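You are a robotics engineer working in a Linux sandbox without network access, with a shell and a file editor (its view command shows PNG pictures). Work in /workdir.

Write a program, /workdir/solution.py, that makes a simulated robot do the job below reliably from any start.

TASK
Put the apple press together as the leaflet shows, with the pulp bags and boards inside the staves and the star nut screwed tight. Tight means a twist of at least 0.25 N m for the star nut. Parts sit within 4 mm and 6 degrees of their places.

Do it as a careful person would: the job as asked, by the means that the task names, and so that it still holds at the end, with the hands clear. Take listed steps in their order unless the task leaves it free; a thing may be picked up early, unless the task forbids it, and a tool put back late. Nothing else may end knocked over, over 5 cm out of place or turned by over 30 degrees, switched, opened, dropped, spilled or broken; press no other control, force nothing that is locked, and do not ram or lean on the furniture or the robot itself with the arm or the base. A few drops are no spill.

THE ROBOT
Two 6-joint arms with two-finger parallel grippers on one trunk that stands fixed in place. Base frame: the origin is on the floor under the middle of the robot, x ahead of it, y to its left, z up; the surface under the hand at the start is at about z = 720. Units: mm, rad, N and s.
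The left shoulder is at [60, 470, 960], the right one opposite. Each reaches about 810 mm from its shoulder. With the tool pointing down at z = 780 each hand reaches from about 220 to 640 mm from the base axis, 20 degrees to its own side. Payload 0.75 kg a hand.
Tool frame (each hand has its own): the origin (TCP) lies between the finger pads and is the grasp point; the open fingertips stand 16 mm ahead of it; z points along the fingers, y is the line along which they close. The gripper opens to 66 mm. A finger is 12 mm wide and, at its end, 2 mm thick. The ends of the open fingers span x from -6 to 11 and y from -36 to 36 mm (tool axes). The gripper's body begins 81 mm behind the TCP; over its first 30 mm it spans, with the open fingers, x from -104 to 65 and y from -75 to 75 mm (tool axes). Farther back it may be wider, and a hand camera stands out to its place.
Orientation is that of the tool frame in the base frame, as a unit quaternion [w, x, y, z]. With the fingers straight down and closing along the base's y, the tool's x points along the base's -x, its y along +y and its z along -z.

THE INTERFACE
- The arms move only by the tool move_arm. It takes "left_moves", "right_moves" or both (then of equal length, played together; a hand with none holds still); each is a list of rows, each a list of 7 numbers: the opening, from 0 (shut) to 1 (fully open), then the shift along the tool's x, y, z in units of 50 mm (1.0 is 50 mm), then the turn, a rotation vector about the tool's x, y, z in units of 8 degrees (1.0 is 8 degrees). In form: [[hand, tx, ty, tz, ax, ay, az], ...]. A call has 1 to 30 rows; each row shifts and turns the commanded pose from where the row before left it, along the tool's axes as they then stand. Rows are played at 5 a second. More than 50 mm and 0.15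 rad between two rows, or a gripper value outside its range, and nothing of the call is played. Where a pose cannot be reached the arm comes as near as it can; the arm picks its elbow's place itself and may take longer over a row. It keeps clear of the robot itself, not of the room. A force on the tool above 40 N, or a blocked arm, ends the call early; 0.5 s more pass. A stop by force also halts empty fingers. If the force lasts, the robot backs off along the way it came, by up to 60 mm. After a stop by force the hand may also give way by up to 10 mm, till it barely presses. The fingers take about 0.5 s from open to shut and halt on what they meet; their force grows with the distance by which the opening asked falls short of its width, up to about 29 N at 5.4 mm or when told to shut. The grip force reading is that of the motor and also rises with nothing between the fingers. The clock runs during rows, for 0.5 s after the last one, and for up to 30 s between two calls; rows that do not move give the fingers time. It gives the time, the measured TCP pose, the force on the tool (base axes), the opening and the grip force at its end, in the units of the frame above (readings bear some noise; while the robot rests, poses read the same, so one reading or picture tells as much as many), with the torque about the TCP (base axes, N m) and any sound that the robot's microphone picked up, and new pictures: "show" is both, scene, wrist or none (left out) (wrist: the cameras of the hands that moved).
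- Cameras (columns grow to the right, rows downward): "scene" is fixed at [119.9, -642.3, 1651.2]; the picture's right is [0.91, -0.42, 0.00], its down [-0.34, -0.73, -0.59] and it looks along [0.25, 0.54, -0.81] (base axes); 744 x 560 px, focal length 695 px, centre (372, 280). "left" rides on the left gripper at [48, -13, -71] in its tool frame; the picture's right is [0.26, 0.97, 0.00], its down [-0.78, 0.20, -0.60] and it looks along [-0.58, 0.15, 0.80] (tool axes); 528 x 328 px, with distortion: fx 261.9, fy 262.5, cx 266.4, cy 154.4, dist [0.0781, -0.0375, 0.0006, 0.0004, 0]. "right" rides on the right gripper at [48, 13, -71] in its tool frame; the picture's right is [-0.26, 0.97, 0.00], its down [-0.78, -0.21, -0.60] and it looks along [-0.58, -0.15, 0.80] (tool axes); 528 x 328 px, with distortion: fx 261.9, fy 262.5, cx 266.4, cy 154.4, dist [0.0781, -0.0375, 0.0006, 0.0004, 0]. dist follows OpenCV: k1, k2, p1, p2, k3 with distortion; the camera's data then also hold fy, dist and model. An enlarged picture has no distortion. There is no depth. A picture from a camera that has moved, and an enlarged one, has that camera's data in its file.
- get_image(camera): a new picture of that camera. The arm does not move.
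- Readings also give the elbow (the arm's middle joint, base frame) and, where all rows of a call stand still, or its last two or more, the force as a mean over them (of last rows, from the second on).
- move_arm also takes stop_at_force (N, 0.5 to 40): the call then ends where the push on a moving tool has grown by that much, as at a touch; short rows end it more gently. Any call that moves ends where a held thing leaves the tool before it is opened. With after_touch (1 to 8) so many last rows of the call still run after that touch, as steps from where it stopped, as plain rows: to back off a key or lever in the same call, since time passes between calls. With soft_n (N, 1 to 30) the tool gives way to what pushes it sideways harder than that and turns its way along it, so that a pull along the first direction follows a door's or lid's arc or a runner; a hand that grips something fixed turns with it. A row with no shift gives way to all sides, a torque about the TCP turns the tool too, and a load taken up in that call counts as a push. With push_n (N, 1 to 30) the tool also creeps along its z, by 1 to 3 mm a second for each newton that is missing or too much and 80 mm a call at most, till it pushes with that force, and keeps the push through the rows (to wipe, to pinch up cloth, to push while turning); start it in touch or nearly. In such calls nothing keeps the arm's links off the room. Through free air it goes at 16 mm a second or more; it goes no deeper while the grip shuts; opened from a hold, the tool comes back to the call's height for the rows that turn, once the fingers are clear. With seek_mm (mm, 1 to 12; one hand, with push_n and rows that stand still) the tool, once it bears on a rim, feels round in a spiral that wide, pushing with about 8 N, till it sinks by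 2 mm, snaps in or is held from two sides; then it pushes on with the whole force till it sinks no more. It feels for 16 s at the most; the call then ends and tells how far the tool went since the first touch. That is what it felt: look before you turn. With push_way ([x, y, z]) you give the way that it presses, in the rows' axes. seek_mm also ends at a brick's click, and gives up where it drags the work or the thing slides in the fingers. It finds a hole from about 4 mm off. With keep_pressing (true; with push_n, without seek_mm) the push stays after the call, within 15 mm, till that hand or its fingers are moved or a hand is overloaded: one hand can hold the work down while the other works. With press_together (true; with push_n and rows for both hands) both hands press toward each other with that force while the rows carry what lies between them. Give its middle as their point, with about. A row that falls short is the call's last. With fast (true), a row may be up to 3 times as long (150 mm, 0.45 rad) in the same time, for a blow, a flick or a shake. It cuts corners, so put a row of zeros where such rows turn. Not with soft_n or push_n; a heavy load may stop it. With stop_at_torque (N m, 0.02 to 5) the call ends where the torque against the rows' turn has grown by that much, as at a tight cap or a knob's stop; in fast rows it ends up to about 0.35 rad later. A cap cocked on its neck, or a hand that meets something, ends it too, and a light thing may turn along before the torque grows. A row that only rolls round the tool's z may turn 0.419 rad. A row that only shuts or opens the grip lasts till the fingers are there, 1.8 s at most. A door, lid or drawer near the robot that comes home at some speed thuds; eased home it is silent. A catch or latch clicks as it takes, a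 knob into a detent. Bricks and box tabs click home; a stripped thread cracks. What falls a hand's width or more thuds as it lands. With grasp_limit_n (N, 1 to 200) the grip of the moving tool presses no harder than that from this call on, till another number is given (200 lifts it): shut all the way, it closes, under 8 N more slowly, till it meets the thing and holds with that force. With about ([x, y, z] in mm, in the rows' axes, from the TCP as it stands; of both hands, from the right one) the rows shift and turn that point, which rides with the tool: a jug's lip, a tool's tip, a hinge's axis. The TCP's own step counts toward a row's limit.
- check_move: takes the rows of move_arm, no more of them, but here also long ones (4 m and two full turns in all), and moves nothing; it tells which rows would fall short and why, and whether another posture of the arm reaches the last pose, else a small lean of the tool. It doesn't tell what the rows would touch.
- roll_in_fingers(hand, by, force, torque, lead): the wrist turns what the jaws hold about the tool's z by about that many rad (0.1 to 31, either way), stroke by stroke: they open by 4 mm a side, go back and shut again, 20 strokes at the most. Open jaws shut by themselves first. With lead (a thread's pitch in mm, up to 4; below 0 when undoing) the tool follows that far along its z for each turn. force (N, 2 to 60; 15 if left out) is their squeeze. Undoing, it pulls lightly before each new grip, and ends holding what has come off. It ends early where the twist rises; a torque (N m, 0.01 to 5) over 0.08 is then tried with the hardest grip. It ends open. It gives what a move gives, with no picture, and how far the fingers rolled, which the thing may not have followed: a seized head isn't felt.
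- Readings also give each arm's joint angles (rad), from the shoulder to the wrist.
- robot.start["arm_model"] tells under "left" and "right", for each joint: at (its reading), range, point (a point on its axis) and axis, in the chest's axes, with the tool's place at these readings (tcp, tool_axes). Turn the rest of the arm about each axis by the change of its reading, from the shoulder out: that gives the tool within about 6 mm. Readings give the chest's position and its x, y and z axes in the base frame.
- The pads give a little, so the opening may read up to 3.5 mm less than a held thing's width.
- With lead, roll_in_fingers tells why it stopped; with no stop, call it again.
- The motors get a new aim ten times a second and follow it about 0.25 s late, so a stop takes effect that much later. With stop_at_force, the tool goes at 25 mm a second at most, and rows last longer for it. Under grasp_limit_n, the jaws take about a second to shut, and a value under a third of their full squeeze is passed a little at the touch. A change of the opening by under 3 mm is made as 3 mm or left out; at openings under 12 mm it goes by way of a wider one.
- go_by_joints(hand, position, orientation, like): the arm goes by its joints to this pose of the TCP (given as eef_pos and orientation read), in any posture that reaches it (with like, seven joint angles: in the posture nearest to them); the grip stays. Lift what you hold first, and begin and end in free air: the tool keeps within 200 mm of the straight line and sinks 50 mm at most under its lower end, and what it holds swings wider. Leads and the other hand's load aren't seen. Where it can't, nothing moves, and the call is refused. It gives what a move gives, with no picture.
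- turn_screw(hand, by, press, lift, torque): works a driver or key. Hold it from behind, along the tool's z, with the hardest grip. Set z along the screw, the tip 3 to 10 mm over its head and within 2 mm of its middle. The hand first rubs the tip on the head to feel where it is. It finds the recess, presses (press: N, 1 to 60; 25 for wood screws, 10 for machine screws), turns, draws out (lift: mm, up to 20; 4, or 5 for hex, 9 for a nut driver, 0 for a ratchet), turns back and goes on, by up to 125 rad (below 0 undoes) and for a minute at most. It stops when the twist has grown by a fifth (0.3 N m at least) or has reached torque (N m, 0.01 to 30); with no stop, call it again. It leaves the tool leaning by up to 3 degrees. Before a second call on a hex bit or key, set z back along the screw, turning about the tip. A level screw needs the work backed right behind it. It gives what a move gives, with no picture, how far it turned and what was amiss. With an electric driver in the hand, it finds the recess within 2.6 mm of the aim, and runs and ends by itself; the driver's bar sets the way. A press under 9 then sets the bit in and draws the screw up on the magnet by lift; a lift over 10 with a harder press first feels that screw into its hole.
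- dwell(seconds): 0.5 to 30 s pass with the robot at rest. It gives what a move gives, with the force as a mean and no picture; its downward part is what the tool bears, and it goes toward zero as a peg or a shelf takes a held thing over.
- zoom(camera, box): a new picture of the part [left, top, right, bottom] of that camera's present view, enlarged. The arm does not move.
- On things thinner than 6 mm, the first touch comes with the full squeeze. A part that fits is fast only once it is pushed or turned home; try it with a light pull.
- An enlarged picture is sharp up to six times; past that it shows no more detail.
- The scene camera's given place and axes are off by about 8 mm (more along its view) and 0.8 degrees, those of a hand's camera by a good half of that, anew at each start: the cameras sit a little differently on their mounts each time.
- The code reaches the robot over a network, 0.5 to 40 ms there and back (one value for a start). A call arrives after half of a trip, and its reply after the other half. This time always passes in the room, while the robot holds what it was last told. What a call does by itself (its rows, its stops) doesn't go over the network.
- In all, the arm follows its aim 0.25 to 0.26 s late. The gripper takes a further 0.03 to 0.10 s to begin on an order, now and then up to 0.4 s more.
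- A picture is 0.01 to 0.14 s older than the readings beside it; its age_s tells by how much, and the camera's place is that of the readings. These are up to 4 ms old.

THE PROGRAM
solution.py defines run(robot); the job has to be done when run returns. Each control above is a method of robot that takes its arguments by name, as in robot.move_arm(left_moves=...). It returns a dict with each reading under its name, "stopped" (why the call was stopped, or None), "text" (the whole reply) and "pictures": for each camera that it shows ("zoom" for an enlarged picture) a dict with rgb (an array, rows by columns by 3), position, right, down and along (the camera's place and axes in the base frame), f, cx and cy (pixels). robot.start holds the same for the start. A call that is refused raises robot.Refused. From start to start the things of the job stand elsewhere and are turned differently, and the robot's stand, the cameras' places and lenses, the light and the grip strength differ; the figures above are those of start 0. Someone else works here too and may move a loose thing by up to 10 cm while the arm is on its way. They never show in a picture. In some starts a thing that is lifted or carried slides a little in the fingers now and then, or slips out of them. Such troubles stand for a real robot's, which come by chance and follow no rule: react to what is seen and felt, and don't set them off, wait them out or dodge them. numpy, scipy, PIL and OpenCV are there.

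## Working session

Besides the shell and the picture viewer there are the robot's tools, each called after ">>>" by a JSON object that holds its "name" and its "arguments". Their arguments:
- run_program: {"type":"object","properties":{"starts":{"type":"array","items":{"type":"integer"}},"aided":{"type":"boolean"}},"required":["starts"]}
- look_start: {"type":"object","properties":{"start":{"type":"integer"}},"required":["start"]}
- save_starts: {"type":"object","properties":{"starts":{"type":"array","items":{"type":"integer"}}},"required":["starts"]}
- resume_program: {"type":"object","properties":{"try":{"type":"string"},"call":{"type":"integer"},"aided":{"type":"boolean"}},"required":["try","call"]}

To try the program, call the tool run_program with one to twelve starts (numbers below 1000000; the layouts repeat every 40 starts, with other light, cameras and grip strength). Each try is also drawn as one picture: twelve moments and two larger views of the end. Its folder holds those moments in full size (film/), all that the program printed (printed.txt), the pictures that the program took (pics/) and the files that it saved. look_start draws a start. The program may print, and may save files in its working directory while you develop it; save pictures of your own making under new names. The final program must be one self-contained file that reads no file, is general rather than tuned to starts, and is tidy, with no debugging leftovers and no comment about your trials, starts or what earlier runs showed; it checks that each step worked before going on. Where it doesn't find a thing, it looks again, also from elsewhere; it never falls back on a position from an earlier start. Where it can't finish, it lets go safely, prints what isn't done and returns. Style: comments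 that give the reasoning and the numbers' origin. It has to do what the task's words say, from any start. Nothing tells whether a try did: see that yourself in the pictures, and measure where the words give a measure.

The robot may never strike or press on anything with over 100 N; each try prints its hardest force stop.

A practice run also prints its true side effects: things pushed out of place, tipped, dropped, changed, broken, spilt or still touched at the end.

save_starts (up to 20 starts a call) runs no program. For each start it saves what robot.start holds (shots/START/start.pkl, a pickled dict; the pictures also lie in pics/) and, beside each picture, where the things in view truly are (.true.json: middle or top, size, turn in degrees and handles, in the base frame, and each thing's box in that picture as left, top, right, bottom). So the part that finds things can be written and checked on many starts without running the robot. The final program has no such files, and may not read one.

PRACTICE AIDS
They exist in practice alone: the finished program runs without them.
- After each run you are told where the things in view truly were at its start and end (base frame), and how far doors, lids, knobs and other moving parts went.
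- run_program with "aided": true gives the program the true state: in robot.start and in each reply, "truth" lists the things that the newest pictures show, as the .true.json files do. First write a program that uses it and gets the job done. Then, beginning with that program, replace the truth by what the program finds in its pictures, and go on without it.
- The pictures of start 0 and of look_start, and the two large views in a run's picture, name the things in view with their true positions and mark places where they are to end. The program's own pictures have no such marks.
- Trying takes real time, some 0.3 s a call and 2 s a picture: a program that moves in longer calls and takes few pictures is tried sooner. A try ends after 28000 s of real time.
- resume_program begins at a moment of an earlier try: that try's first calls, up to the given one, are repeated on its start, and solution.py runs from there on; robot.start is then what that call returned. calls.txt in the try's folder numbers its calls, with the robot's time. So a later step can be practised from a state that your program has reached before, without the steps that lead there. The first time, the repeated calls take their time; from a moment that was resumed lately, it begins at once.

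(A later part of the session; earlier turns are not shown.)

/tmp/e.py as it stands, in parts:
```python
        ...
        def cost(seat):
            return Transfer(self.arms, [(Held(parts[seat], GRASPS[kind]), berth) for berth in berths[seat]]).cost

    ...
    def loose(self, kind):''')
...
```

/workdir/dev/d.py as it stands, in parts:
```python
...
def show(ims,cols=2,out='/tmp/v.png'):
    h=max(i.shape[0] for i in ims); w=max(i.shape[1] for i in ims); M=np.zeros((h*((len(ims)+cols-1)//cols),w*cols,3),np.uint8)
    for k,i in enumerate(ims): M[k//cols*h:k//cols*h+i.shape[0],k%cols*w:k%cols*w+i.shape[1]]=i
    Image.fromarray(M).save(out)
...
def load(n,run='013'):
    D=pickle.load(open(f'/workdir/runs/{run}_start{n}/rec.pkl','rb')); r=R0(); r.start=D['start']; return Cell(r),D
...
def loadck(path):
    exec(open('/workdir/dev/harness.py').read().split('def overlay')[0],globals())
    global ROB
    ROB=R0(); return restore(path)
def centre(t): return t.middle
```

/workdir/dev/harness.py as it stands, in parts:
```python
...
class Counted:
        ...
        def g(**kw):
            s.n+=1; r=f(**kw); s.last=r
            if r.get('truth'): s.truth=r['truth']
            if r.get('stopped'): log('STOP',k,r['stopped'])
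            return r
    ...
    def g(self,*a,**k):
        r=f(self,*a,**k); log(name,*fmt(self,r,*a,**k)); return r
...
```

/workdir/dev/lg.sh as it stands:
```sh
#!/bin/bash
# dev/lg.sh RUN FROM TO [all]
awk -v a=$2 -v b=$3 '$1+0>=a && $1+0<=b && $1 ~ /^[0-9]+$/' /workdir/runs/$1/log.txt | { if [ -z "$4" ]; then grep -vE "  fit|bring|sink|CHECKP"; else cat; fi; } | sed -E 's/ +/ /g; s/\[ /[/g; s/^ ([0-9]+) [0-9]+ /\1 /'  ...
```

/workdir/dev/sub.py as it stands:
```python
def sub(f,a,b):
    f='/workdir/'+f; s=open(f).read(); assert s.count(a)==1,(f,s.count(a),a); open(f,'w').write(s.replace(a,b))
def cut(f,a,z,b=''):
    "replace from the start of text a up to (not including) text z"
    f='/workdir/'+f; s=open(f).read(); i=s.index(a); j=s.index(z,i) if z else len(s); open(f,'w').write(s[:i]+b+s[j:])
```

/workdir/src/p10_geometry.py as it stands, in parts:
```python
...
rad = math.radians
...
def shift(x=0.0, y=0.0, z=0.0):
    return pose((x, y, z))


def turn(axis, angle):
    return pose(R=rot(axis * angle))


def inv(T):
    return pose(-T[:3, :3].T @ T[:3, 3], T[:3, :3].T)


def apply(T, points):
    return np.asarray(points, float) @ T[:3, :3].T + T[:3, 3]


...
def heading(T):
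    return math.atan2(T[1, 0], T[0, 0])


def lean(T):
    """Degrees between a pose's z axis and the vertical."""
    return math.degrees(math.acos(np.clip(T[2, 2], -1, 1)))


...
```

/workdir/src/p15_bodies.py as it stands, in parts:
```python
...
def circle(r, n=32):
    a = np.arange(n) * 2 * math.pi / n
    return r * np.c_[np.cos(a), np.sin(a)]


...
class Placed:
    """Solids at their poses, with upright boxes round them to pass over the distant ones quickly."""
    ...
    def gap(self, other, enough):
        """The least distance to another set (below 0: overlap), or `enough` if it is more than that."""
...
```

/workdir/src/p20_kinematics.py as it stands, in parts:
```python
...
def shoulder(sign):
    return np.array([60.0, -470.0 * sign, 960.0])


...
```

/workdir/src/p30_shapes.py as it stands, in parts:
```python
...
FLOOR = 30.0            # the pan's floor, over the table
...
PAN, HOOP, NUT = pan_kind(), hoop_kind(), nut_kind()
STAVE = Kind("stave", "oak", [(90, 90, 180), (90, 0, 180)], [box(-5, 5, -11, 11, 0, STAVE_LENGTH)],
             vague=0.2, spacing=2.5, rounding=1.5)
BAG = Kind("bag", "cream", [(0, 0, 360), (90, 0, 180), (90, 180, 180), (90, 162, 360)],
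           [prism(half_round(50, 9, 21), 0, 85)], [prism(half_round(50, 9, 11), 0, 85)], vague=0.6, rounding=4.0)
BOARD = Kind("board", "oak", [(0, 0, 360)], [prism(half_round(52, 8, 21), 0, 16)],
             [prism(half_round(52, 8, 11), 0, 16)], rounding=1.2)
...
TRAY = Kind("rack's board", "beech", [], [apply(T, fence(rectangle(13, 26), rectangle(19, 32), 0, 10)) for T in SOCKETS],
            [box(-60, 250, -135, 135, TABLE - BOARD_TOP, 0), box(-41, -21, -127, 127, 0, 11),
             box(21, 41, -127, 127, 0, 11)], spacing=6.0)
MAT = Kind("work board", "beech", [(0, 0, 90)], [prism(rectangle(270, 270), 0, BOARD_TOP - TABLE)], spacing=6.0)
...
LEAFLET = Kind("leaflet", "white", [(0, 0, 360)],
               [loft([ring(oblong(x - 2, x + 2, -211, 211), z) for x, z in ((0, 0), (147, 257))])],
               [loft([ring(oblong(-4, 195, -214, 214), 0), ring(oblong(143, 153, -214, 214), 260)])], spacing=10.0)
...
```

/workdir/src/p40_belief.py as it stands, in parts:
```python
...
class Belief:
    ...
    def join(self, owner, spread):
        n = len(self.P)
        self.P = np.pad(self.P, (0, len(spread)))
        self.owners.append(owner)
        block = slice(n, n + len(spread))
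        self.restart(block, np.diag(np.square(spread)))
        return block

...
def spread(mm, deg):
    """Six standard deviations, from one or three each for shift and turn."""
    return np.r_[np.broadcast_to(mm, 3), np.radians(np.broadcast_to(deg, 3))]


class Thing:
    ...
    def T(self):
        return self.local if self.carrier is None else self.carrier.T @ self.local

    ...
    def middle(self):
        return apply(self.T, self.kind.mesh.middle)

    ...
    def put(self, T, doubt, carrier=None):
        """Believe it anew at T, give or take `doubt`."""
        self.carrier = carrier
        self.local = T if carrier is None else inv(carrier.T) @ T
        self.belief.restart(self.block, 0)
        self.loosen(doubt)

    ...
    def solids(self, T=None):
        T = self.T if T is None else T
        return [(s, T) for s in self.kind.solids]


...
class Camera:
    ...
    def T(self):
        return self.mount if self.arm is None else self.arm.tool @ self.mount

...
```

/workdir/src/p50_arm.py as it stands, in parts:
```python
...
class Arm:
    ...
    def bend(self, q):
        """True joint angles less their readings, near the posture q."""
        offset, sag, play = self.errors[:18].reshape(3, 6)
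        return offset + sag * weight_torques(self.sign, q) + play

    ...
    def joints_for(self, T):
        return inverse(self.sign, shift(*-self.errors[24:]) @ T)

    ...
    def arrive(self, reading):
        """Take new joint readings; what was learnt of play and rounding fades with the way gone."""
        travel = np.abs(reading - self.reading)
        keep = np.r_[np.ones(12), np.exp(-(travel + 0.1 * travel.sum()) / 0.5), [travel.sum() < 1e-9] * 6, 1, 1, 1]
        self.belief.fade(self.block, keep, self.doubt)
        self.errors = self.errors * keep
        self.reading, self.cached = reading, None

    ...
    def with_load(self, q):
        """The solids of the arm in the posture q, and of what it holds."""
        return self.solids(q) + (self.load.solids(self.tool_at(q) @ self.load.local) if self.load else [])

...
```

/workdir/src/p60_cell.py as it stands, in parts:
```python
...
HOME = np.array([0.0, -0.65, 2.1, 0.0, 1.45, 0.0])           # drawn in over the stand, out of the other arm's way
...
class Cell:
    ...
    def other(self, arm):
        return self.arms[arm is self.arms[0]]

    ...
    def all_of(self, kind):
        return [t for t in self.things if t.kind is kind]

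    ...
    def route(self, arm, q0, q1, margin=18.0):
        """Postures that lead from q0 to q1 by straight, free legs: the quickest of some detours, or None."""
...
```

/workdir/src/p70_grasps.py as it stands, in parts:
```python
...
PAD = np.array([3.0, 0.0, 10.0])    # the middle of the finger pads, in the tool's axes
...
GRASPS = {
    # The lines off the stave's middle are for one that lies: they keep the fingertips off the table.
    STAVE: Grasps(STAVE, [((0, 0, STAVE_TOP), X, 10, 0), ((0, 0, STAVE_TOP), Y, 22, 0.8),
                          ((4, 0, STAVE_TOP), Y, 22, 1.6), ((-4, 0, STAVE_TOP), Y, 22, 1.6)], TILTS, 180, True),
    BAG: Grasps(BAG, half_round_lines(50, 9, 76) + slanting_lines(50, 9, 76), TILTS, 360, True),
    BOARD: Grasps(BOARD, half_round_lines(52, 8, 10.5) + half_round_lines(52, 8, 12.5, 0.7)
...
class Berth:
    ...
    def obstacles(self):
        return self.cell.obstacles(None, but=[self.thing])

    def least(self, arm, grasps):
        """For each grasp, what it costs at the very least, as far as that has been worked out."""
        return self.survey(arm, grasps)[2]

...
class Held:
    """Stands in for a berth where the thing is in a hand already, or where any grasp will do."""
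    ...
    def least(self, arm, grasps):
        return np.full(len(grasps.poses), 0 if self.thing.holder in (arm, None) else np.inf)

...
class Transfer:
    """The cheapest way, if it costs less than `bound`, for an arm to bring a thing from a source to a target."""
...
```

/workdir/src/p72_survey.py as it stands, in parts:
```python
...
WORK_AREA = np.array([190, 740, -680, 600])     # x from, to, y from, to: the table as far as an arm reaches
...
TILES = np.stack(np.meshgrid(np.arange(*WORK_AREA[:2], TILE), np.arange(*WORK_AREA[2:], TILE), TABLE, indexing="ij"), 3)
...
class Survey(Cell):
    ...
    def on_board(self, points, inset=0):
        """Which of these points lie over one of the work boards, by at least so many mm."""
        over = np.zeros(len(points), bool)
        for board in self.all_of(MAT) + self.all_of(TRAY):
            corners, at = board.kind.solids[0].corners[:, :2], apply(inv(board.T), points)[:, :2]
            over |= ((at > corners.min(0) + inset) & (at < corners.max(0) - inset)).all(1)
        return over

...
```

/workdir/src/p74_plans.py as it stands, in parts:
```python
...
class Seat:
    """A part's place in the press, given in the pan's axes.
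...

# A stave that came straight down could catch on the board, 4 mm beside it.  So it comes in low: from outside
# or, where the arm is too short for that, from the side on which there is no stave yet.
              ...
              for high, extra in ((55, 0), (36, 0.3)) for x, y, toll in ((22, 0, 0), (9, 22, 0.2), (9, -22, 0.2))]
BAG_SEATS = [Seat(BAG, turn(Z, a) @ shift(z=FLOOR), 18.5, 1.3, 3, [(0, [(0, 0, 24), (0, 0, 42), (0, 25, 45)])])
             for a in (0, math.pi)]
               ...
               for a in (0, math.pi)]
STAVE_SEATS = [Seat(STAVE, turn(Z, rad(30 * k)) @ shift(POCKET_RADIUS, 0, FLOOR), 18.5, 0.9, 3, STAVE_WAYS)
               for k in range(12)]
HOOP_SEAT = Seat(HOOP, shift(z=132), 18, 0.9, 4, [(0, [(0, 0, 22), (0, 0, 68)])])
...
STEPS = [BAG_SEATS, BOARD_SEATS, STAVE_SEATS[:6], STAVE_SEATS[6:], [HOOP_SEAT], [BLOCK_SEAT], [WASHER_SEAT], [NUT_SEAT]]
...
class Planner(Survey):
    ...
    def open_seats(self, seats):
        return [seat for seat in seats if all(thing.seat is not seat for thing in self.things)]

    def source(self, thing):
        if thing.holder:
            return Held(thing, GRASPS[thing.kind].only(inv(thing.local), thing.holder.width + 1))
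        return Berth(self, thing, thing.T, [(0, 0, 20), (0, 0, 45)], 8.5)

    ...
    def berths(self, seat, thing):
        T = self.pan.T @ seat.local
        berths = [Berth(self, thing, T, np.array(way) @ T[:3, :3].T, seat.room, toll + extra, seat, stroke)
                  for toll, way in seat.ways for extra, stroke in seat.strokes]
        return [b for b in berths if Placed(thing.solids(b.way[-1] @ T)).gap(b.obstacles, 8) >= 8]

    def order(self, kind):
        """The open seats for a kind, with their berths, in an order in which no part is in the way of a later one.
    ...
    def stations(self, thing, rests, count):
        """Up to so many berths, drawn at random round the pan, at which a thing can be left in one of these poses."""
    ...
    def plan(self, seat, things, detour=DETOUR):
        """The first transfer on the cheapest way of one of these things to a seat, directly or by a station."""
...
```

```bash
cd /workdir; ls runs/043_start12/ck* runs/043_start18/ck* runs/043_start14/ck* | sed 's/.*start//' | tr '\n' ' '; cat > dev/why.py <<'E'
# python dev/why.py RUN/ck_N.pkl KIND
exec(open('/workdir/dev/d.py').read())
c=loadck('/workdir/runs/'+sys.argv[1]); kind=globals()[sys.argv[2]]; g=GRASPS[kind]
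print('pan',c.pan.T[:2,3],'%.0f'%math.degrees(heading(c.pan.T)))
for th in c.loose(kind):
    s=c.source(th); print('thing',centre(th),'yaw %.0f lean %.0f'%(math.degrees(heading(th.T)),lean(th.T)),[(a.name,'%.2f'%s.least(a,s.grasps).min(),'%.2f'%Transfer([a],[(s,Held(th,s.grasps))]).cost) for a in c.arms])
for seat in c.open_seats([s for st in STEPS for s in st if s.kind is kind]):
    B=c.berths(seat,th); print('seat',round(math.degrees(heading(c.pan.T@seat.local))),len(B),[(a.name,'%.2f'%min([np.inf]+[b.least(a,g).min() for b in B]),'%.2f'%Transfer([a],[(Held(th,b.grasps),b) for b in B]).cost) for a in c.arms])
    for a in c.arms:
        ok=[(min(b.cost(a,g,k)[0] for b in B)+g.costs[k],k) for k in range(len(g.poses))] if B else []
        for v,k in sorted(ok)[:6]:
            if v<np.inf: print('   ',a.name,k,'%.2f'%v,'z',g.poses[k][:3,2],'y',g.poses[k][:3,1],'at',apply(g.poses[k],PAD))
E
python dev/why.py 043_start18/ck_101.pkl BAG; python dev/why.py 043_start18/ck_101.pkl BOARD
```

```text
12/ck_127.pkl 12/ck_157.pkl 12/ck_186.pkl 12/ck_215.pkl 12/ck_253.pkl 12/ck_364.pkl 12/ck_414.pkl 12/ck_447.pkl 12/ck_482.pkl 12/ck_513.pkl 12/ck_550.pkl 12/ck_592.pkl 12/ck_624.pkl 12/ck_680.pkl 12/ck_721.pkl 12/ck_751.pkl 12/ck_94.pkl 14/ck_101.pkl 14/ck_138.pkl 14/ck_173.pkl 14/ck_209.pkl 14/ck_249.pkl 14/ck_279.pkl 14/ck_316.pkl 14/ck_350.pkl 14/ck_382.pkl 14/ck_412.pkl 14/ck_448.pkl 18/ck_101.pkl pan [546.22 -34.23] -85
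thing [ 390.28 -382.1   772.29] yaw -37 lean 11 [('left', 'inf', 'inf'), ('right', '0.00', '0.01')]
thing [ 425.01 -214.29  771.58] yaw 50 lean 0 [('left', 'inf', 'inf'), ('right', '0.00', '0.00')]
seat -85 1 [('left', '0.44', 'inf'), ('right', '0.24', 'inf')]
seat 95 1 [('left', '0.24', '1.30'), ('right', '0.09', '1.09')]
    left 241 1.30 z [-0.64  0.   -0.77] y [-0. -1. -0.] at [21.   27.82 76.  ]
    left 157 1.39 z [-0.64  0.   -0.77] y [-0. -1. -0.] at [16.   28.64 76.  ]
    left 243 1.40 z [-0.74  0.   -0.67] y [-0. -1. -0.] at [21.   27.82 76.  ]
    left 159 1.50 z [-0.74  0.   -0.67] y [-0. -1. -0.] at [16.   28.64 76.  ]
    left 239 1.62 z [-0.53  0.   -0.85] y [-0. -1. -0.] at [21.   27.82 76.  ]
    left 155 1.88 z [-0.53  0.   -0.85] y [-0. -1. -0.] at [16.   28.64 76.  ]
    right 183 1.09 z [ 0.41  0.   -0.91] y [-0. -1. -0.] at [-16.    28.64  76.  ]
    right 267 1.14 z [ 0.41  0.   -0.91] y [-0. -1. -0.] at [-21.    27.82  76.  ]
    right 266 1.15 z [ 0.41  0.   -0.91] y [0. 1. 0.] at [-21.    27.82  76.  ]
    right 264 1.21 z [ 0.53  0.   -0.85] y [0. 1. 0.] at [-21.    27.82  76.  ]
    right 265 1.21 z [ 0.53  0.   -0.85] y [-0. -1. -0.] at [-21.    27.82  76.  ]
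    right 180 1.22 z [ 0.53  0.   -0.85] y [0. 1. 0.] at [-16.    28.64  76.  ]
pan [546.22 -34.23] -85
thing [ 618.95 -237.93  737.19] yaw -87 lean 4 [('left', 'inf', 'inf'), ('right', '0.04', '1.05')]
thing [ 628.7  -377.91  736.99] yaw -56 lean 0 [('left', 'inf', 'inf'), ('right', '0.01', '0.19')]
seat -85 1 [('left', '0.44', 'inf'), ('right', '0.24', 'inf')]
seat 95 1 [('left', '0.24', '1.29'), ('right', '0.09', '1.13')]
    left 241 1.29 z [-0.64  0.   -0.77] y [-0. -1. -0.] at [21.   28.39 10.5 ]
    left 238 1.39 z [-0.53  0.   -0.85] y [0. 1. 0.] at [21.   28.39 10.5 ]
    left 243 1.40 z [-0.74  0.   -0.67] y [-0. -1. -0.] at [21.   28.39 10.5 ]
    left 157 1.43 z [-0.64  0.   -0.77] y [-0. -1. -0.] at [16.   29.17 10.5 ]
    left 245 1.53 z [-0.83  0.   -0.56] y [-0. -1. -0.] at [21.   28.39 10.5 ]
    left 159 1.57 z [-0.74  0.   -0.67] y [-0. -1. -0.] at [16.   29.17 10.5 ]
    right 183 1.13 z [ 0.41  0.   -0.91] y [-0. -1. -0.] at [-16.    29.17  10.5 ]
    right 267 1.14 z [ 0.41  0.   -0.91] y [-0. -1. -0.] at [-21.    28.39  10.5 ]
    right 266 1.15 z [ 0.41  0.   -0.91] y [0. 1. 0.] at [-21.    28.39  10.5 ]
    right 264 1.21 z [ 0.53  0.   -0.85] y [0. 1. 0.] at [-21.    28.39  10.5 ]
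    right 265 1.21 z [ 0.53  0.   -0.85] y [-0. -1. -0.] at [-21.    28.39  10.5 ]
    right 180 1.28 z [ 0.53  0.   -0.85] y [0. 1. 0.] at [-16.    29.17  10.5 ]
```

```bash
cd /workdir; cat src/p20_kinematics.py; cat > dev/feas3.py <<'E'
# feasibility of all seats for the known pans (+ extra mm farther out)
exec(open('/workdir/dev/d.py').read())
import json
extra=float(sys.argv[1]); only=[int(a) for a in sys.argv[2:]]
c=loadck('/workdir/runs/043_start18/ck_101.pkl'); c.later={}
for a in c.arms: a.errors[:]=0; a.cached=None
pan=c.pan; leaf=c.all_of(LEAFLET)[0]; L=leaf.local.copy(); P0=pan.T.copy()
pans={}
for n in range(20):
    tp=[t for t in json.load(open(f'/workdir/shots/{n}/pics/000_scene.true.json'))['things'] if 'pan' in t['name']]
    if tp: pans[n]=shift(*tp[0]['centre'][:2],720)@turn(Z,rad(tp[0]['yaw']))@shift(0,11)
far=lambda T:min(np.linalg.norm((T[:3,3]-shoulder(s))[:2]) for s in(1,-1))
for n in sorted(pans,key=lambda n:-far(pans[n])):
    if only and n not in only: continue
    pan.local=shift(extra)@pans[n]; leaf.local=shift(*(pan.T-P0)[:2,3])@L; c.things=[pan,leaf]; out=[]
    for kind in dict.fromkeys(st[0].kind for st in STEPS):
        r=[]
        for seat,B in c.order(kind).items():
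            p=copy.copy(c.probe); p.kind,p.local,p.seat=kind,pan.T@seat.local,seat
            r.append(Transfer(c.arms,[(Held(p,GRASPS[kind]),b) for b in B]).cost); c.things.append(p)
        out.append(kind.name[:3]+' '+' '.join('%.1f'%v for v in (sorted(r)[-3:])))
    print(n,pan.T[:2,3].round(),'%.0f'%math.degrees(heading(pan.T)),'d%.0f'%far(pan.T),' | '.join(out),flush=True)
E
time python dev/feas3.py 0
```

```text
# -------------------------------------------------------------- kinematics
# Link lengths and ranges are those of robot.start["arm_model"], turned back to zero angles.
# Joints: waist, shoulder, elbow, forearm roll, wrist pitch, tool roll.  The left arm's three
# roll axes point the other way; `sign` is -1 for it and +1 for the right arm.

LINKS = np.array([[0, 0, 0], [0, 0, 0], [59.55, 0, 300], [0, 0, 200], [0, 0, 100], [0, 0, 104.7]])
TCP_BEYOND_ROLL = 95.0
WRIST_TO_TCP = 199.7
Q_LOW = np.array([-1.9, -1.2, 0.42, -2.6, 0.22, -2.93])     # inside the ranges, and off the stretched
Q_HIGH = np.array([1.9, 1.17, 2.9, 2.6, 2.1, 2.93])         # elbow and the straight wrist
# (link, kg, centre of mass): typical of this class of arm; only the proportions matter.
MASSES = [(1, 0.79, (21, 0, 226)), (2, 0.32, (0, 0, 106)), (3, 0.41, (0, 0, 51)),
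          (4, 0.12, (-10, 0, 47)), (5, 0.84, (-17, 0, 5))]


def shoulder(sign):
    return np.array([60.0, -470.0 * sign, 960.0])


def link_frames(sign, q):
    """Poses of the six links and, last, of the tool, for angles of shape (..., 6)."""
    q = np.asarray(q, float)
    T = pose(shoulder(sign))
    frames = []
    for j in range(6):
        a, b, angle = (0, 1, sign * q[..., j]) if j in (0, 3, 5) else (2, 0, q[..., j])
        step = np.tile(pose(LINKS[j]), q.shape[:-1] + (1, 1))
        step[..., a, a] = step[..., b, b] = np.cos(angle)
        step[..., b, a] = np.sin(angle)
        step[..., a, b] = -np.sin(angle)
        T = T @ step
        frames.append(T)
    return frames + [T @ shift(z=TCP_BEYOND_ROLL)]


def forward(sign, q):
    return link_frames(sign, q)[-1]


def joint_twists(sign, q):
    """6 x 6: the tool's twist about the base origin (shift, turn) for a unit turn of each joint."""
    frames = link_frames(sign, q)
    axes = [sign * F[:3, 2] if j in (0, 3, 5) else F[:3, 1] for j, F in enumerate(frames[:6])]
    return np.array([np.r_[skew(F[:3, 3]) @ a, a] for F, a in zip(frames, axes)]).T


def weight_torques(sign, q):
    """Torque (N m) of the arm's own weight about each joint."""
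    frames, twists = link_frames(sign, q), joint_twists(sign, q)
    torques = np.zeros(6)
    for link, kg, centre in MASSES:
        x, y, _ = apply(frames[link], centre)
        torques[:link + 1] -= 9.81e-3 * kg * (twists[2] + y * twists[3] - x * twists[4])[:link + 1]
    return torques


def inverse(sign, T):
    """Joint angles (elbow up, wrist bent down) for tool poses of shape (..., 4, 4)."""
    w = T[..., :3, 3] - WRIST_TO_TCP * T[..., :3, 2] - shoulder(sign)
    upper, crank = math.hypot(59.55, 300), math.atan2(59.55, 300)
    bend = np.arccos(np.clip(((w ** 2).sum(-1) - upper ** 2 - 300 ** 2) / (600 * upper), -1, 1))
    q = np.zeros(w.shape[:-1] + (6,))
    q[..., 0] = sign * np.arctan2(w[..., 1], w[..., 0])
    q[..., 1] = (np.arctan2(np.hypot(w[..., 0], w[..., 1]), w[..., 2]) - crank
                 - np.arctan2(300 * np.sin(bend), upper + 300 * np.cos(bend)))
    q[..., 2] = bend + crank
    M = np.swapaxes(link_frames(sign, q)[2][..., :3, :3], -1, -2) @ T[..., :3, :3]
    q[..., 3] = sign * np.arctan2(M[..., 1, 2], M[..., 0, 2])
    q[..., 4] = np.arccos(np.clip(M[..., 2, 2], -1, 1))
    q[..., 5] = sign * np.arctan2(M[..., 2, 1], -M[..., 2, 0])
    return q
1 [537.   8.] -86 d664 bag 1.2 1.6 | boa 1.2 1.8 | sta 0.6 0.7 3.0 | hoo 0.1 | blo 0.2 | was 1.5 | nut 1.1
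18 [546. -35.] -85 d652 bag 1.2 inf | boa 1.2 inf | sta 0.6 0.7 1.8 | hoo 0.1 | blo 0.2 | was 1.4 | nut 1.5
6 [525.  55.] 108 d623 bag 1.1 1.2 | boa 1.1 1.2 | sta 0.6 1.0 1.1 | hoo 0.0 | blo 0.1 | was 1.2 | nut 0.9
14 [451.   4.] 81 d609 bag 1.1 1.2 | boa 1.1 1.2 | sta 0.3 0.4 0.5 | hoo 0.0 | blo 0.1 | was 1.0 | nut 0.7
3 [474.  27.] -94 d606 bag 1.2 1.2 | boa 1.2 1.3 | sta 0.4 0.5 0.8 | hoo 0.0 | blo 0.1 | was 0.9 | nut 0.9
0 [453. -40.] -90 d583 bag 1.1 1.2 | boa 1.1 1.2 | sta 0.3 0.5 0.5 | hoo 0.0 | blo 0.0 | was 0.8 | nut 0.3
7 [486.  74.] -85 d582 bag 1.1 1.2 | boa 1.1 1.2 | sta 0.5 0.5 0.7 | hoo 0.0 | blo 0.0 | was 0.7 | nut 0.4
16 [433. -33.] -100 d575 bag 1.1 1.2 | boa 1.1 1.2 | sta 0.2 0.4 0.5 | hoo 0.0 | blo 0.0 | was 0.7 | nut 0.7
10 [434. -39.] -97 d570 bag 1.1 1.2 | boa 1.1 1.2 | sta 0.3 0.4 0.5 | hoo 0.0 | blo 0.0 | was 0.7 | nut 0.6
8 [430. -40.] -1 d567 bag 1.1 1.2 | boa 1.1 1.2 | sta 0.2 0.2 0.4 | hoo 0.0 | blo 0.0 | was 0.7 | nut 0.1
19 [474. -92.] -89 d561 bag 1.1 1.2 | boa 1.1 1.2 | sta 0.5 0.5 0.7 | hoo 0.0 | blo 0.0 | was 0.6 | nut 0.0
2 [441.  72.] -85 d551 bag 1.1 1.2 | boa 1.1 1.2 | sta 0.3 0.4 0.6 | hoo 0.0 | blo 0.0 | was 0.5 | nut 0.0
15 [387. -33.] -95 d546 bag 1.1 1.2 | boa 1.1 1.2 | sta 0.1 0.2 0.3 | hoo 0.0 | blo 0.0 | was 0.5 | nut 0.0
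9 [458. 115.] -83 d533 bag 1.1 1.2 | boa 1.1 1.2 | sta 0.2 0.6 0.7 | hoo 0.0 | blo 0.0 | was 0.5 | nut 0.0
12 [ 490. -162.] -88 d529 bag 1.1 1.2 | boa 1.1 1.2 | sta 0.4 0.5 0.8 | hoo 0.0 | blo 0.0 | was 0.5 | nut 0.0
17 [387.  79.] -94 d510 bag 1.1 1.2 | boa 1.1 1.2 | sta 0.1 0.2 0.4 | hoo 0.0 | blo 0.0 | was 0.5 | nut 0.0
4 [ 443. -138.] -80 d507 bag 1.1 1.2 | boa 1.1 1.2 | sta 0.2 0.2 0.6 | hoo 0.0 | blo 0.0 | was 0.5 | nut 0.0
5 [327. -97.] -88 d459 bag 1.1 1.2 | boa 1.1 1.2 | sta 0.0 0.0 0.0 | hoo 0.0 | blo 0.0 | was 0.5 | nut 0.0
13 [ 358. -143.] -97 d442 bag 1.1 1.2 | boa 1.1 1.2 | sta 0.0 0.0 0.0 | hoo 0.0 | blo 0.0 | was 0.5 | nut 0.0
11 [ 392. -191.] -91 d434 bag 1.1 1.2 | boa 1.1 1.2 | sta 0.0 0.0 0.0 | hoo 0.0 | blo 0.0 | was 0.5 | nut 0.0
real	0m53.804s
user	0m52.576s
sys	0m1.188s
```

```bash
cd /workdir; cat > /tmp/e.py <<'E'
exec(open('/workdir/dev/sub.py').read())
f='src/p74_plans.py'
cut(f,"BAG_SEATS = ","STAVE_SEATS =",'''BAG_SEATS = [Seat(BAG, turn(Z, a) @ shift(z=FLOOR), 18.5, 1.3, 3, beside_spindle(24)) for a in (0, math.pi)]
BOARD_SEATS = [Seat(BOARD, turn(Z, a) @ shift(z=115), 0, 1.3, 3, beside_spindle(6)) for a in (0, math.pi)]
''')
sub(f,'''# A stave that came straight''','''def beside_spindle(z):
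    """Ways for a half-round part: in from outside or, where the arm is too short for that, along its flat face."""
    return [(toll, [(0, 0, z), (0, 1, z + 18), (x, y, z + 21)]) for x, y, toll in ((0, 25, 0), (25, 7, 1), (-25, 7, 1))]


# A stave that came straight''')
sub('src/p70_grasps.py',"","") if 0 else 0
E
python /tmp/e.py; python dev/feas3.py 0 18 1 6; python dev/feas3.py 10 18 1 6;  python dev/feas3.py 20 18 1 6
```

```text
1 [537.   8.] -86 d664 bag 1.2 1.6 | boa 1.2 1.8 | sta 0.6 0.7 3.0 | hoo 0.1 | blo 0.2 | was 1.5 | nut 1.1
18 [546. -35.] -85 d652 bag 1.2 3.2 | boa 1.2 3.2 | sta 0.6 0.7 1.8 | hoo 0.1 | blo 0.2 | was 1.4 | nut 1.5
6 [525.  55.] 108 d623 bag 1.1 1.2 | boa 1.1 1.2 | sta 0.6 1.0 1.1 | hoo 0.0 | blo 0.1 | was 1.2 | nut 0.9
1 [547.   8.] -86 d671 bag 1.2 1.9 | boa 1.2 2.1 | sta 0.7 0.7 inf | hoo 0.2 | blo 0.2 | was 1.5 | nut 1.2
18 [556. -35.] -85 d660 bag 1.2 inf | boa 1.2 inf | sta 0.7 0.7 2.0 | hoo 0.1 | blo 0.2 | was 1.5 | nut 1.6
6 [535.  55.] 108 d631 bag 1.1 1.2 | boa 1.2 1.2 | sta 0.7 1.2 1.2 | hoo 0.0 | blo 0.1 | was 1.2 | nut 1.0
1 [557.   8.] -86 d679 bag 1.4 2.9 | boa 1.4 3.0 | sta 0.7 0.7 inf | hoo 0.2 | blo 0.3 | was 1.5 | nut 1.2
18 [566. -35.] -85 d667 bag 1.5 inf | boa 1.5 inf | sta 0.7 0.8 2.4 | hoo 0.1 | blo 0.3 | was 1.5 | nut 1.6
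6 [545.  55.] 108 d638 bag 1.2 1.2 | boa 1.2 1.3 | sta 0.8 1.3 1.9 | hoo 0.1 | blo 0.1 | was 1.2 | nut 1.0
```

```bash
cd /workdir; python dev/why.py 043_start12/ck_751.pkl HOOP; dev/lg.sh 043_start12 751 900 | grep plan | cut -c1-150; cat > /tmp/a.py <<'E'
exec(open('/workdir/dev/d.py').read())
c=loadck('/workdir/runs/043_start12/ck_751.pkl'); th=c.loose(HOOP)[0]; s=c.source(th); B=c.berths(HOOP_SEAT,th)
im=np.dstack([(c.bare>0)*120+c.on_board(TILES.reshape(-1,3)).reshape(c.bare.shape)*60]*3).astype(np.uint8); im=cv2.resize(im,None,fx=10,fy=10,interpolation=cv2.INTER_NEAREST)
P=lambda p:(int(p[1]-WORK_AREA[2]),int(p[0]-WORK_AREA[0]))
for t in c.things:
    if t.kind not in(MAT,TRAY,LEAFLET): cv2.circle(im,P(t.middle),int(np.abs(t.kind.mesh.corners[:,:2]).max()),(255,255,0),1)
import collections; n=collections.Counter()
for st in c.stations(th,[HOOP.rests[0][0]],900):
    f=bool(Transfer(c.arms,[(s,st)])); sc=bool(Transfer(c.arms,[(st,b) for b in B])); n[f,sc]+=1
    cv2.circle(im,P(st.T[:3,3]),2,(255*f,255*sc,255*(not f and not sc)),-1)
print(n); show([im[::-1,::-1]],1)
E
python /tmp/a.py
```

```text
pan [ 488.89 -160.38] -89
thing [553.14  86.34 751.43] yaw 83 lean 0 [('left', '0.02', '0.02'), ('right', 'inf', 'inf')]
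seat -89 1 [('left', 'inf', 'inf'), ('right', '0.00', '0.00')]
    right 21 0.00 z [ 0.  0. -1.] y [-1. -0. -0.] at [66.  0. 35.]
    right 20 0.00 z [ 0.  0. -1.] y [1. 0. 0.] at [66.  0. 35.]
    right 22 0.01 z [ 0.    0.14 -0.99] y [1. 0. 0.] at [66.  0. 35.]
    right 23 0.01 z [ 0.    0.14 -0.99] y [-1. -0. -0.] at [66.  0. 35.]
    right 19 0.01 z [ 0.   -0.14 -0.99] y [-1. -0. -0.] at [66.  0. 35.]
    right 16 0.04 z [ 0.   -0.28 -0.96] y [1. 0. 0.] at [66.  0. 35.]
751 plan hoop0 left [553.14 86.34 751.43] -> station [410.9 393.04 720. ] cost 0.03 tilt 8 w 7.00 way [0. 0. 36.]
785 plan hoop0 left [409.48 393.08 742.29] -> station [387.39 404.09 720. ] cost 0.00 tilt 0 w 7.00 way [0. 0. 36.]
811 plan hoop0 left [387.52 403.87 741.9 ] -> station [399.16 397.91 720. ] cost 0.00 tilt 0 w 7.00 way [0. 0. 36.]
838 plan hoop0 left [399.45 398.97 741.86] -> station [429.58 398.97 720. ] cost 0.00 tilt 0 w 7.00 way [0. 0. 36.]
866 plan hoop0 left [428.05 398.3 741.45] -> station [433.74 407.61 720. ] cost 0.00 tilt 0 w 7.00 way [0. 0. 36.]
892 plan hoop0 left [432.63 408.47 741.8 ] -> station [507.5 388.34 720. ] cost 0.00 tilt 0 w 7.00 way [0. 0. 36.]
Counter({(True, False): 152})
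```

View /tmp/v.png

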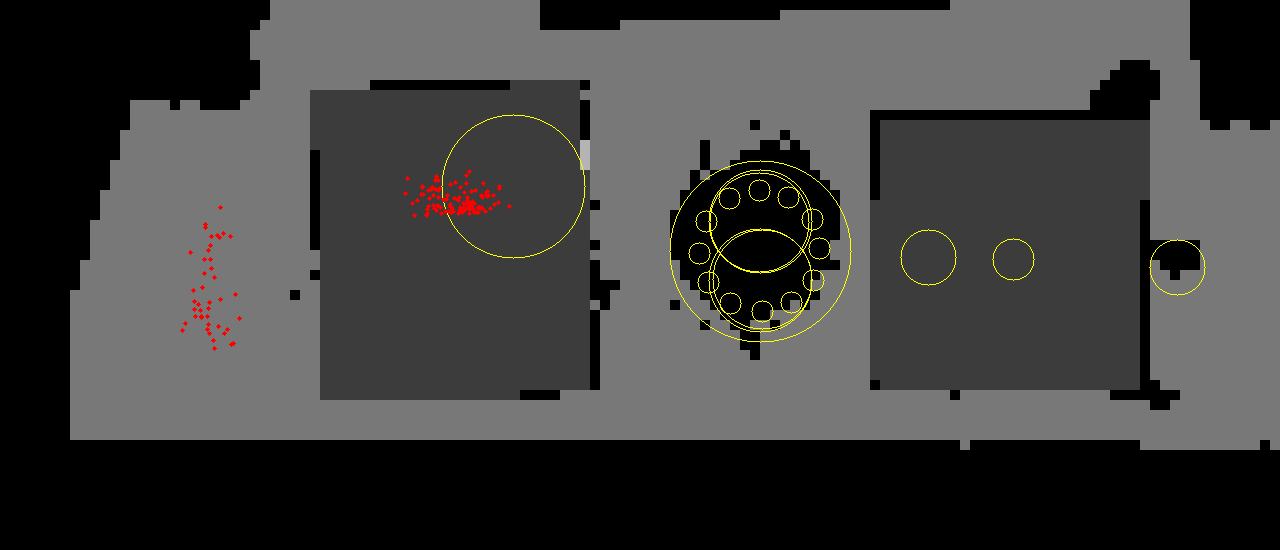

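```bash
cd /workdir; cat > /tmp/a.py <<'E'
exec(open('/workdir/dev/d.py').read())
c=loadck('/workdir/runs/043_start14/ck_448.pkl'); c.later={}
th=min(c.loose(STAVE),key=lambda t:np.linalg.norm(t.middle[:2]-[327.6,268.3])); r=c.plan(STAVE_SEATS[9],[th]); a=r.arm; print(a.name,r.cost,r.target.way[-1][:3,3])
o=c.other(a); o.arrive(HOME-o.bend(HOME))
q0=a.joints_for(shift(z=45)@th.T@r.grasp); a.arrive(q0-a.bend(q0)); a.load=th; a.width=9; th.put(shift(z=45)@th.T,spread(1,1),a)
q1=a.joints_for(r.target.way[-1]@r.goal@inv(th.local)); print(q0,q1)
ob=c.obstacles(a)
print([Placed(a.with_load(q)).gap(ob,18) for q in(q0,q1)])
for i in range(5):
    t=time.time(); w=c.route(a,q0,q1); print(None if w is None else len(w),time.time()-t)
for q in(q0,q1):
  for i,s in enumerate(a.with_load(q)):
    for t in c.things:
        if t is not th:
            g=Placed([s]).gap(Placed(t.solids()),18)
            if g<18: print(i,t.kind.name,t.middle,g)
  print()
E
python /tmp/a.py; cat src/p15_bodies.py | sed -n '/class Placed/,$p'
```

```text
left 1.2400710380712583 [12.27 20.33 55.01]
[ 0.95  0.5   1.67 -0.48  1.67 -0.54] [0.55 0.93 0.76 0.83 1.2  1.75]
[18, np.float64(13.967901478099748)]
4 0.0614314079284668
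None 0.08154153823852539
None 0.04614520072937012
4 0.044797658920288086
None 0.061258792877197266

10 bag [487.04  -0.65 792.62] 13.967901478099748
10 board [484.78   0.86 843.13] 15.094185919478775

class Placed:
    """Solids at their poses, with upright boxes round them to pass over the distant ones quickly."""

    def __init__(self, pairs):
        self.pairs = pairs
        self.corners = [apply(T, s.corners) for s, T in pairs]
        self.low = np.array([c.min(0) for c in self.corners]).reshape(-1, 3)
        self.high = np.array([c.max(0) for c in self.corners]).reshape(-1, 3)

    def gap(self, other, enough):
        """The least distance to another set (below 0: overlap), or `enough` if it is more than that."""
        boxes = np.maximum(self.low[:, None] - other.high, other.low - self.high[:, None]).max(2)
        for i, j in zip(*np.nonzero(boxes < enough)):
            (a, A), (b, B) = self.pairs[i], other.pairs[j]
            # Two convex solids are parted along a face's normal or across two edges, if at all.
            u, v = a.edges @ A[:3, :3].T, b.edges @ B[:3, :3].T
            across = (u[:, None, [1, 2, 0]] * v[:, [2, 0, 1]] - u[:, None, [2, 0, 1]] * v[:, [1, 2, 0]]).reshape(-1, 3)
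            across /= np.sqrt((across ** 2).sum(1, keepdims=True)) + 1e-9
            axes = np.concatenate([a.axes @ A[:3, :3].T, b.axes @ B[:3, :3].T, across]).T
            p, q = self.corners[i] @ axes, other.corners[j] @ axes
            parted = np.maximum(p.min(0) - q.max(0), q.min(0) - p.max(0))[(axes ** 2).sum(0) > 0.9].max()
            enough = min(enough, max(parted, boxes[i, j]))
        return enough
```

```bash
cd /workdir
for s in 6 7 15; do echo == $s; grep -E "^ *[0-9]+ +[0-9]+ (bag|board|block|nut|washer|pan|work board) \[" runs/042_start$s/log.txt | sed -E 's/ +/ /g'; done; cat dev/e_lib.py
```

```text
== 6
 97 0 pan [523.53 63.75 822.22] z 720.22 lean 0.05 yaw 109.03
 97 0 work board [ 574.16 -209.19 724.14] z 719.64 lean 0.01 yaw -1.75
 97 0 bag [ 462.09 -302.85 771.36] z 728.63 lean 0.54 yaw -118.64
 97 0 bag [ 476.2 -139.14 771.55] z 728.87 lean 0.38 yaw -91.80
 97 0 block [ 576.32 -124.2 743.16] z 728.91 lean 0.35 yaw -0.19
 97 0 nut [ 571.15 -396.91 733.82] z 719.82 lean 0.18 yaw 10.04
 97 0 washer [ 568.86 -198.04 735.23] z 729.23 lean 0.32 yaw 0.06
 97 0 board [ 675.23 -128.75 736.89] z 729.32 lean 0.82 yaw 85.18
 97 0 board [ 715.53 -275.29 734.95] z 721.59 lean 10.95 yaw 76.05
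== 7
 100 0 pan [488.06 68.73 822.16] z 720.16 lean 0.03 yaw -85.38
 100 0 work board [ 483.13 -218.78 723.87] z 719.37 lean 0.01 yaw 2.33
 100 0 bag [ 365.15 -430.29 739.41] z 708.85 lean 88.52 yaw 17.43
 100 0 bag [351.29 -87.64 771.73] z 729.28 lean 0.29 yaw -0.75
 100 0 block [ 481.56 -110.99 743.05] z 728.80 lean 0.37 yaw -0.30
 100 0 nut [ 477.29 -382.56 739.36] z 731.12 lean 53.97 yaw 21.82
 100 0 washer [ 482.93 -218.35 734.92] z 728.92 lean 0.26 yaw -0.16
 100 0 board [ 365.85 -239.18 736.96] z 728.76 lean 0.56 yaw -18.66
 100 0 board [ 574.46 -146.49 736.89] z 728.81 lean 0.16 yaw -88.20
== 15
 95 0 pan [388.06 -32.91 822.2 ] z 720.20 lean 0.04 yaw -94.78
 95 0 work board [ 375.99 -310.45 724.16] z 719.66 lean 0.02 yaw 1.82
 95 0 bag [ 265.7 -113.01 742.36] z 770.66 lean 90.12 yaw -3.78
 95 0 bag [ 281.94 -381.86 762.95] z 721.21 lean 1.54 yaw -88.02
 95 0 block [ 274.58 -270.29 743.24] z 728.99 lean 0.28 yaw 0.31
 95 0 nut [ 374.2 -495.21 733.44] z 719.44 lean 0.45 yaw -5.28
 95 0 washer [ 396.74 -301.49 735.01] z 729.01 lean 0.29 yaw 0.38
 95 0 board [ 503.56 -428.02 736.65] z 729.01 lean 0.70 yaw 152.81
 95 0 board [ 455.89 -220.28 733.41] z 724.23 lean 2.56 yaw -171.22
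def vec(arm,k): return np.array(arm.reply[arm.name+'_'+k])
_home=Arm.home_in
def _loghome(s,T,onward):
    d0=difference(s.tool,T); _home(s,T,onward); d=difference(s.tool,T); log('  home_in',s.name,'before',d0[:3],'after',d[:3],np.degrees(d[3:]),'counts',(s.reading-s.goal)/COUNT)
Arm.home_in=_loghome
_so=Arm.set_opening
def _logso(s,mm,**k): _so(s,mm,**k); log('  opening',mm,'->',s.width,'grip',vec(s,'finger_force'),'force',vec(s,'wrist_force'))
Arm.set_opening=_logso
def rel(c,th,goal):
    d=difference(th.T,goal); R=goal[:3,:3]; return 'off',R.T@d[:3],np.degrees(R.T@d[3:])
def truth_of(name,near):
    r=ROB.get_image(camera='scene'); T=[t for t in r.get('truth',[]) if name in t['name']]
    pn=[t for t in r.get('truth',[]) if 'pan' in t['name']]
    if not T or not pn: return None
    P=shift(*pn[0]['centre'][:2],720)@turn(Z,rad(pn[0]['yaw']))@shift(0,11); t=min(T,key=lambda t:np.linalg.norm(apply(inv(P),t['centre'])-near))
    return apply(inv(P),t['centre']),t['yaw']-pn[0]['yaw'],t['tilt']
def hover(c,th,tr,within=.7):
    arm=tr.arm; low,high=tr.target.way; goal=tr.goal
    c.watch(arm,np.r_[samples(th,low@goal),samples(th,high@goal)],[arm.joints_for(w@goal@tr.grasp) for w in (low,high,np.eye(4))],[th])
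    c.take(th,tr); log('taken width',arm.width,'expected',tr.width)
    c.go(arm,arm.joints_for(high@goal@inv(th.local))); l0=th.local
    ok=c.look(th); d=difference(th.local,l0); log('high',ok,*rel(c,th,high@goal),'in hand vs plan',difference(th.local,inv(tr.grasp))[:3],np.degrees(difference(th.local,inv(tr.grasp))[3:]))
    arm.glide(high@goal@inv(th.local),low@goal@inv(th.local)); log('low',*rel(c,th,low@goal))
    for k in range(2):
        c.bring(arm,lambda:low@goal@inv(th.local),shift(z=-10),th.local[:3,3],within); c.look(th); log('low',*rel(c,th,low@goal))
def simple(c,things,goal,way,room,rise=45):
    best=None
    for th in things:
        src=Berth(c,th,th.T,[(0,0,rise)],6); tg=Berth(c,th,goal,way,room)
        for a in c.arms:
            t=Transfer(a,src,tg)
            if best is None or t.cost<best.cost: best=t
    log('plan',best.source.thing.kind.name,best.arm.name,best.cost,'tilt',180-lean(best.grasp),best.grasp[:3,3]); return best.source.thing,best
def lower(c,th,tr,depth,speed=.15):
    arm=tr.arm; arm.glide(shift(z=-depth)@tr.goal@inv(th.local),speed=speed,gain=0); log('lowered',depth,*rel(c,th,tr.goal),'force',vec(arm,'wrist_force'),'w',arm.width)
def finish(c,th,tr):
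    c.release(tr.arm,min(66,tr.width+2*tr.target.room)); ok=c.look(th); log('placed',ok,*rel(c,th,tr.goal),'truth',truth_of(th.kind.name,apply(inv(c.pan.T),centre(th)))); th.seated=True
```

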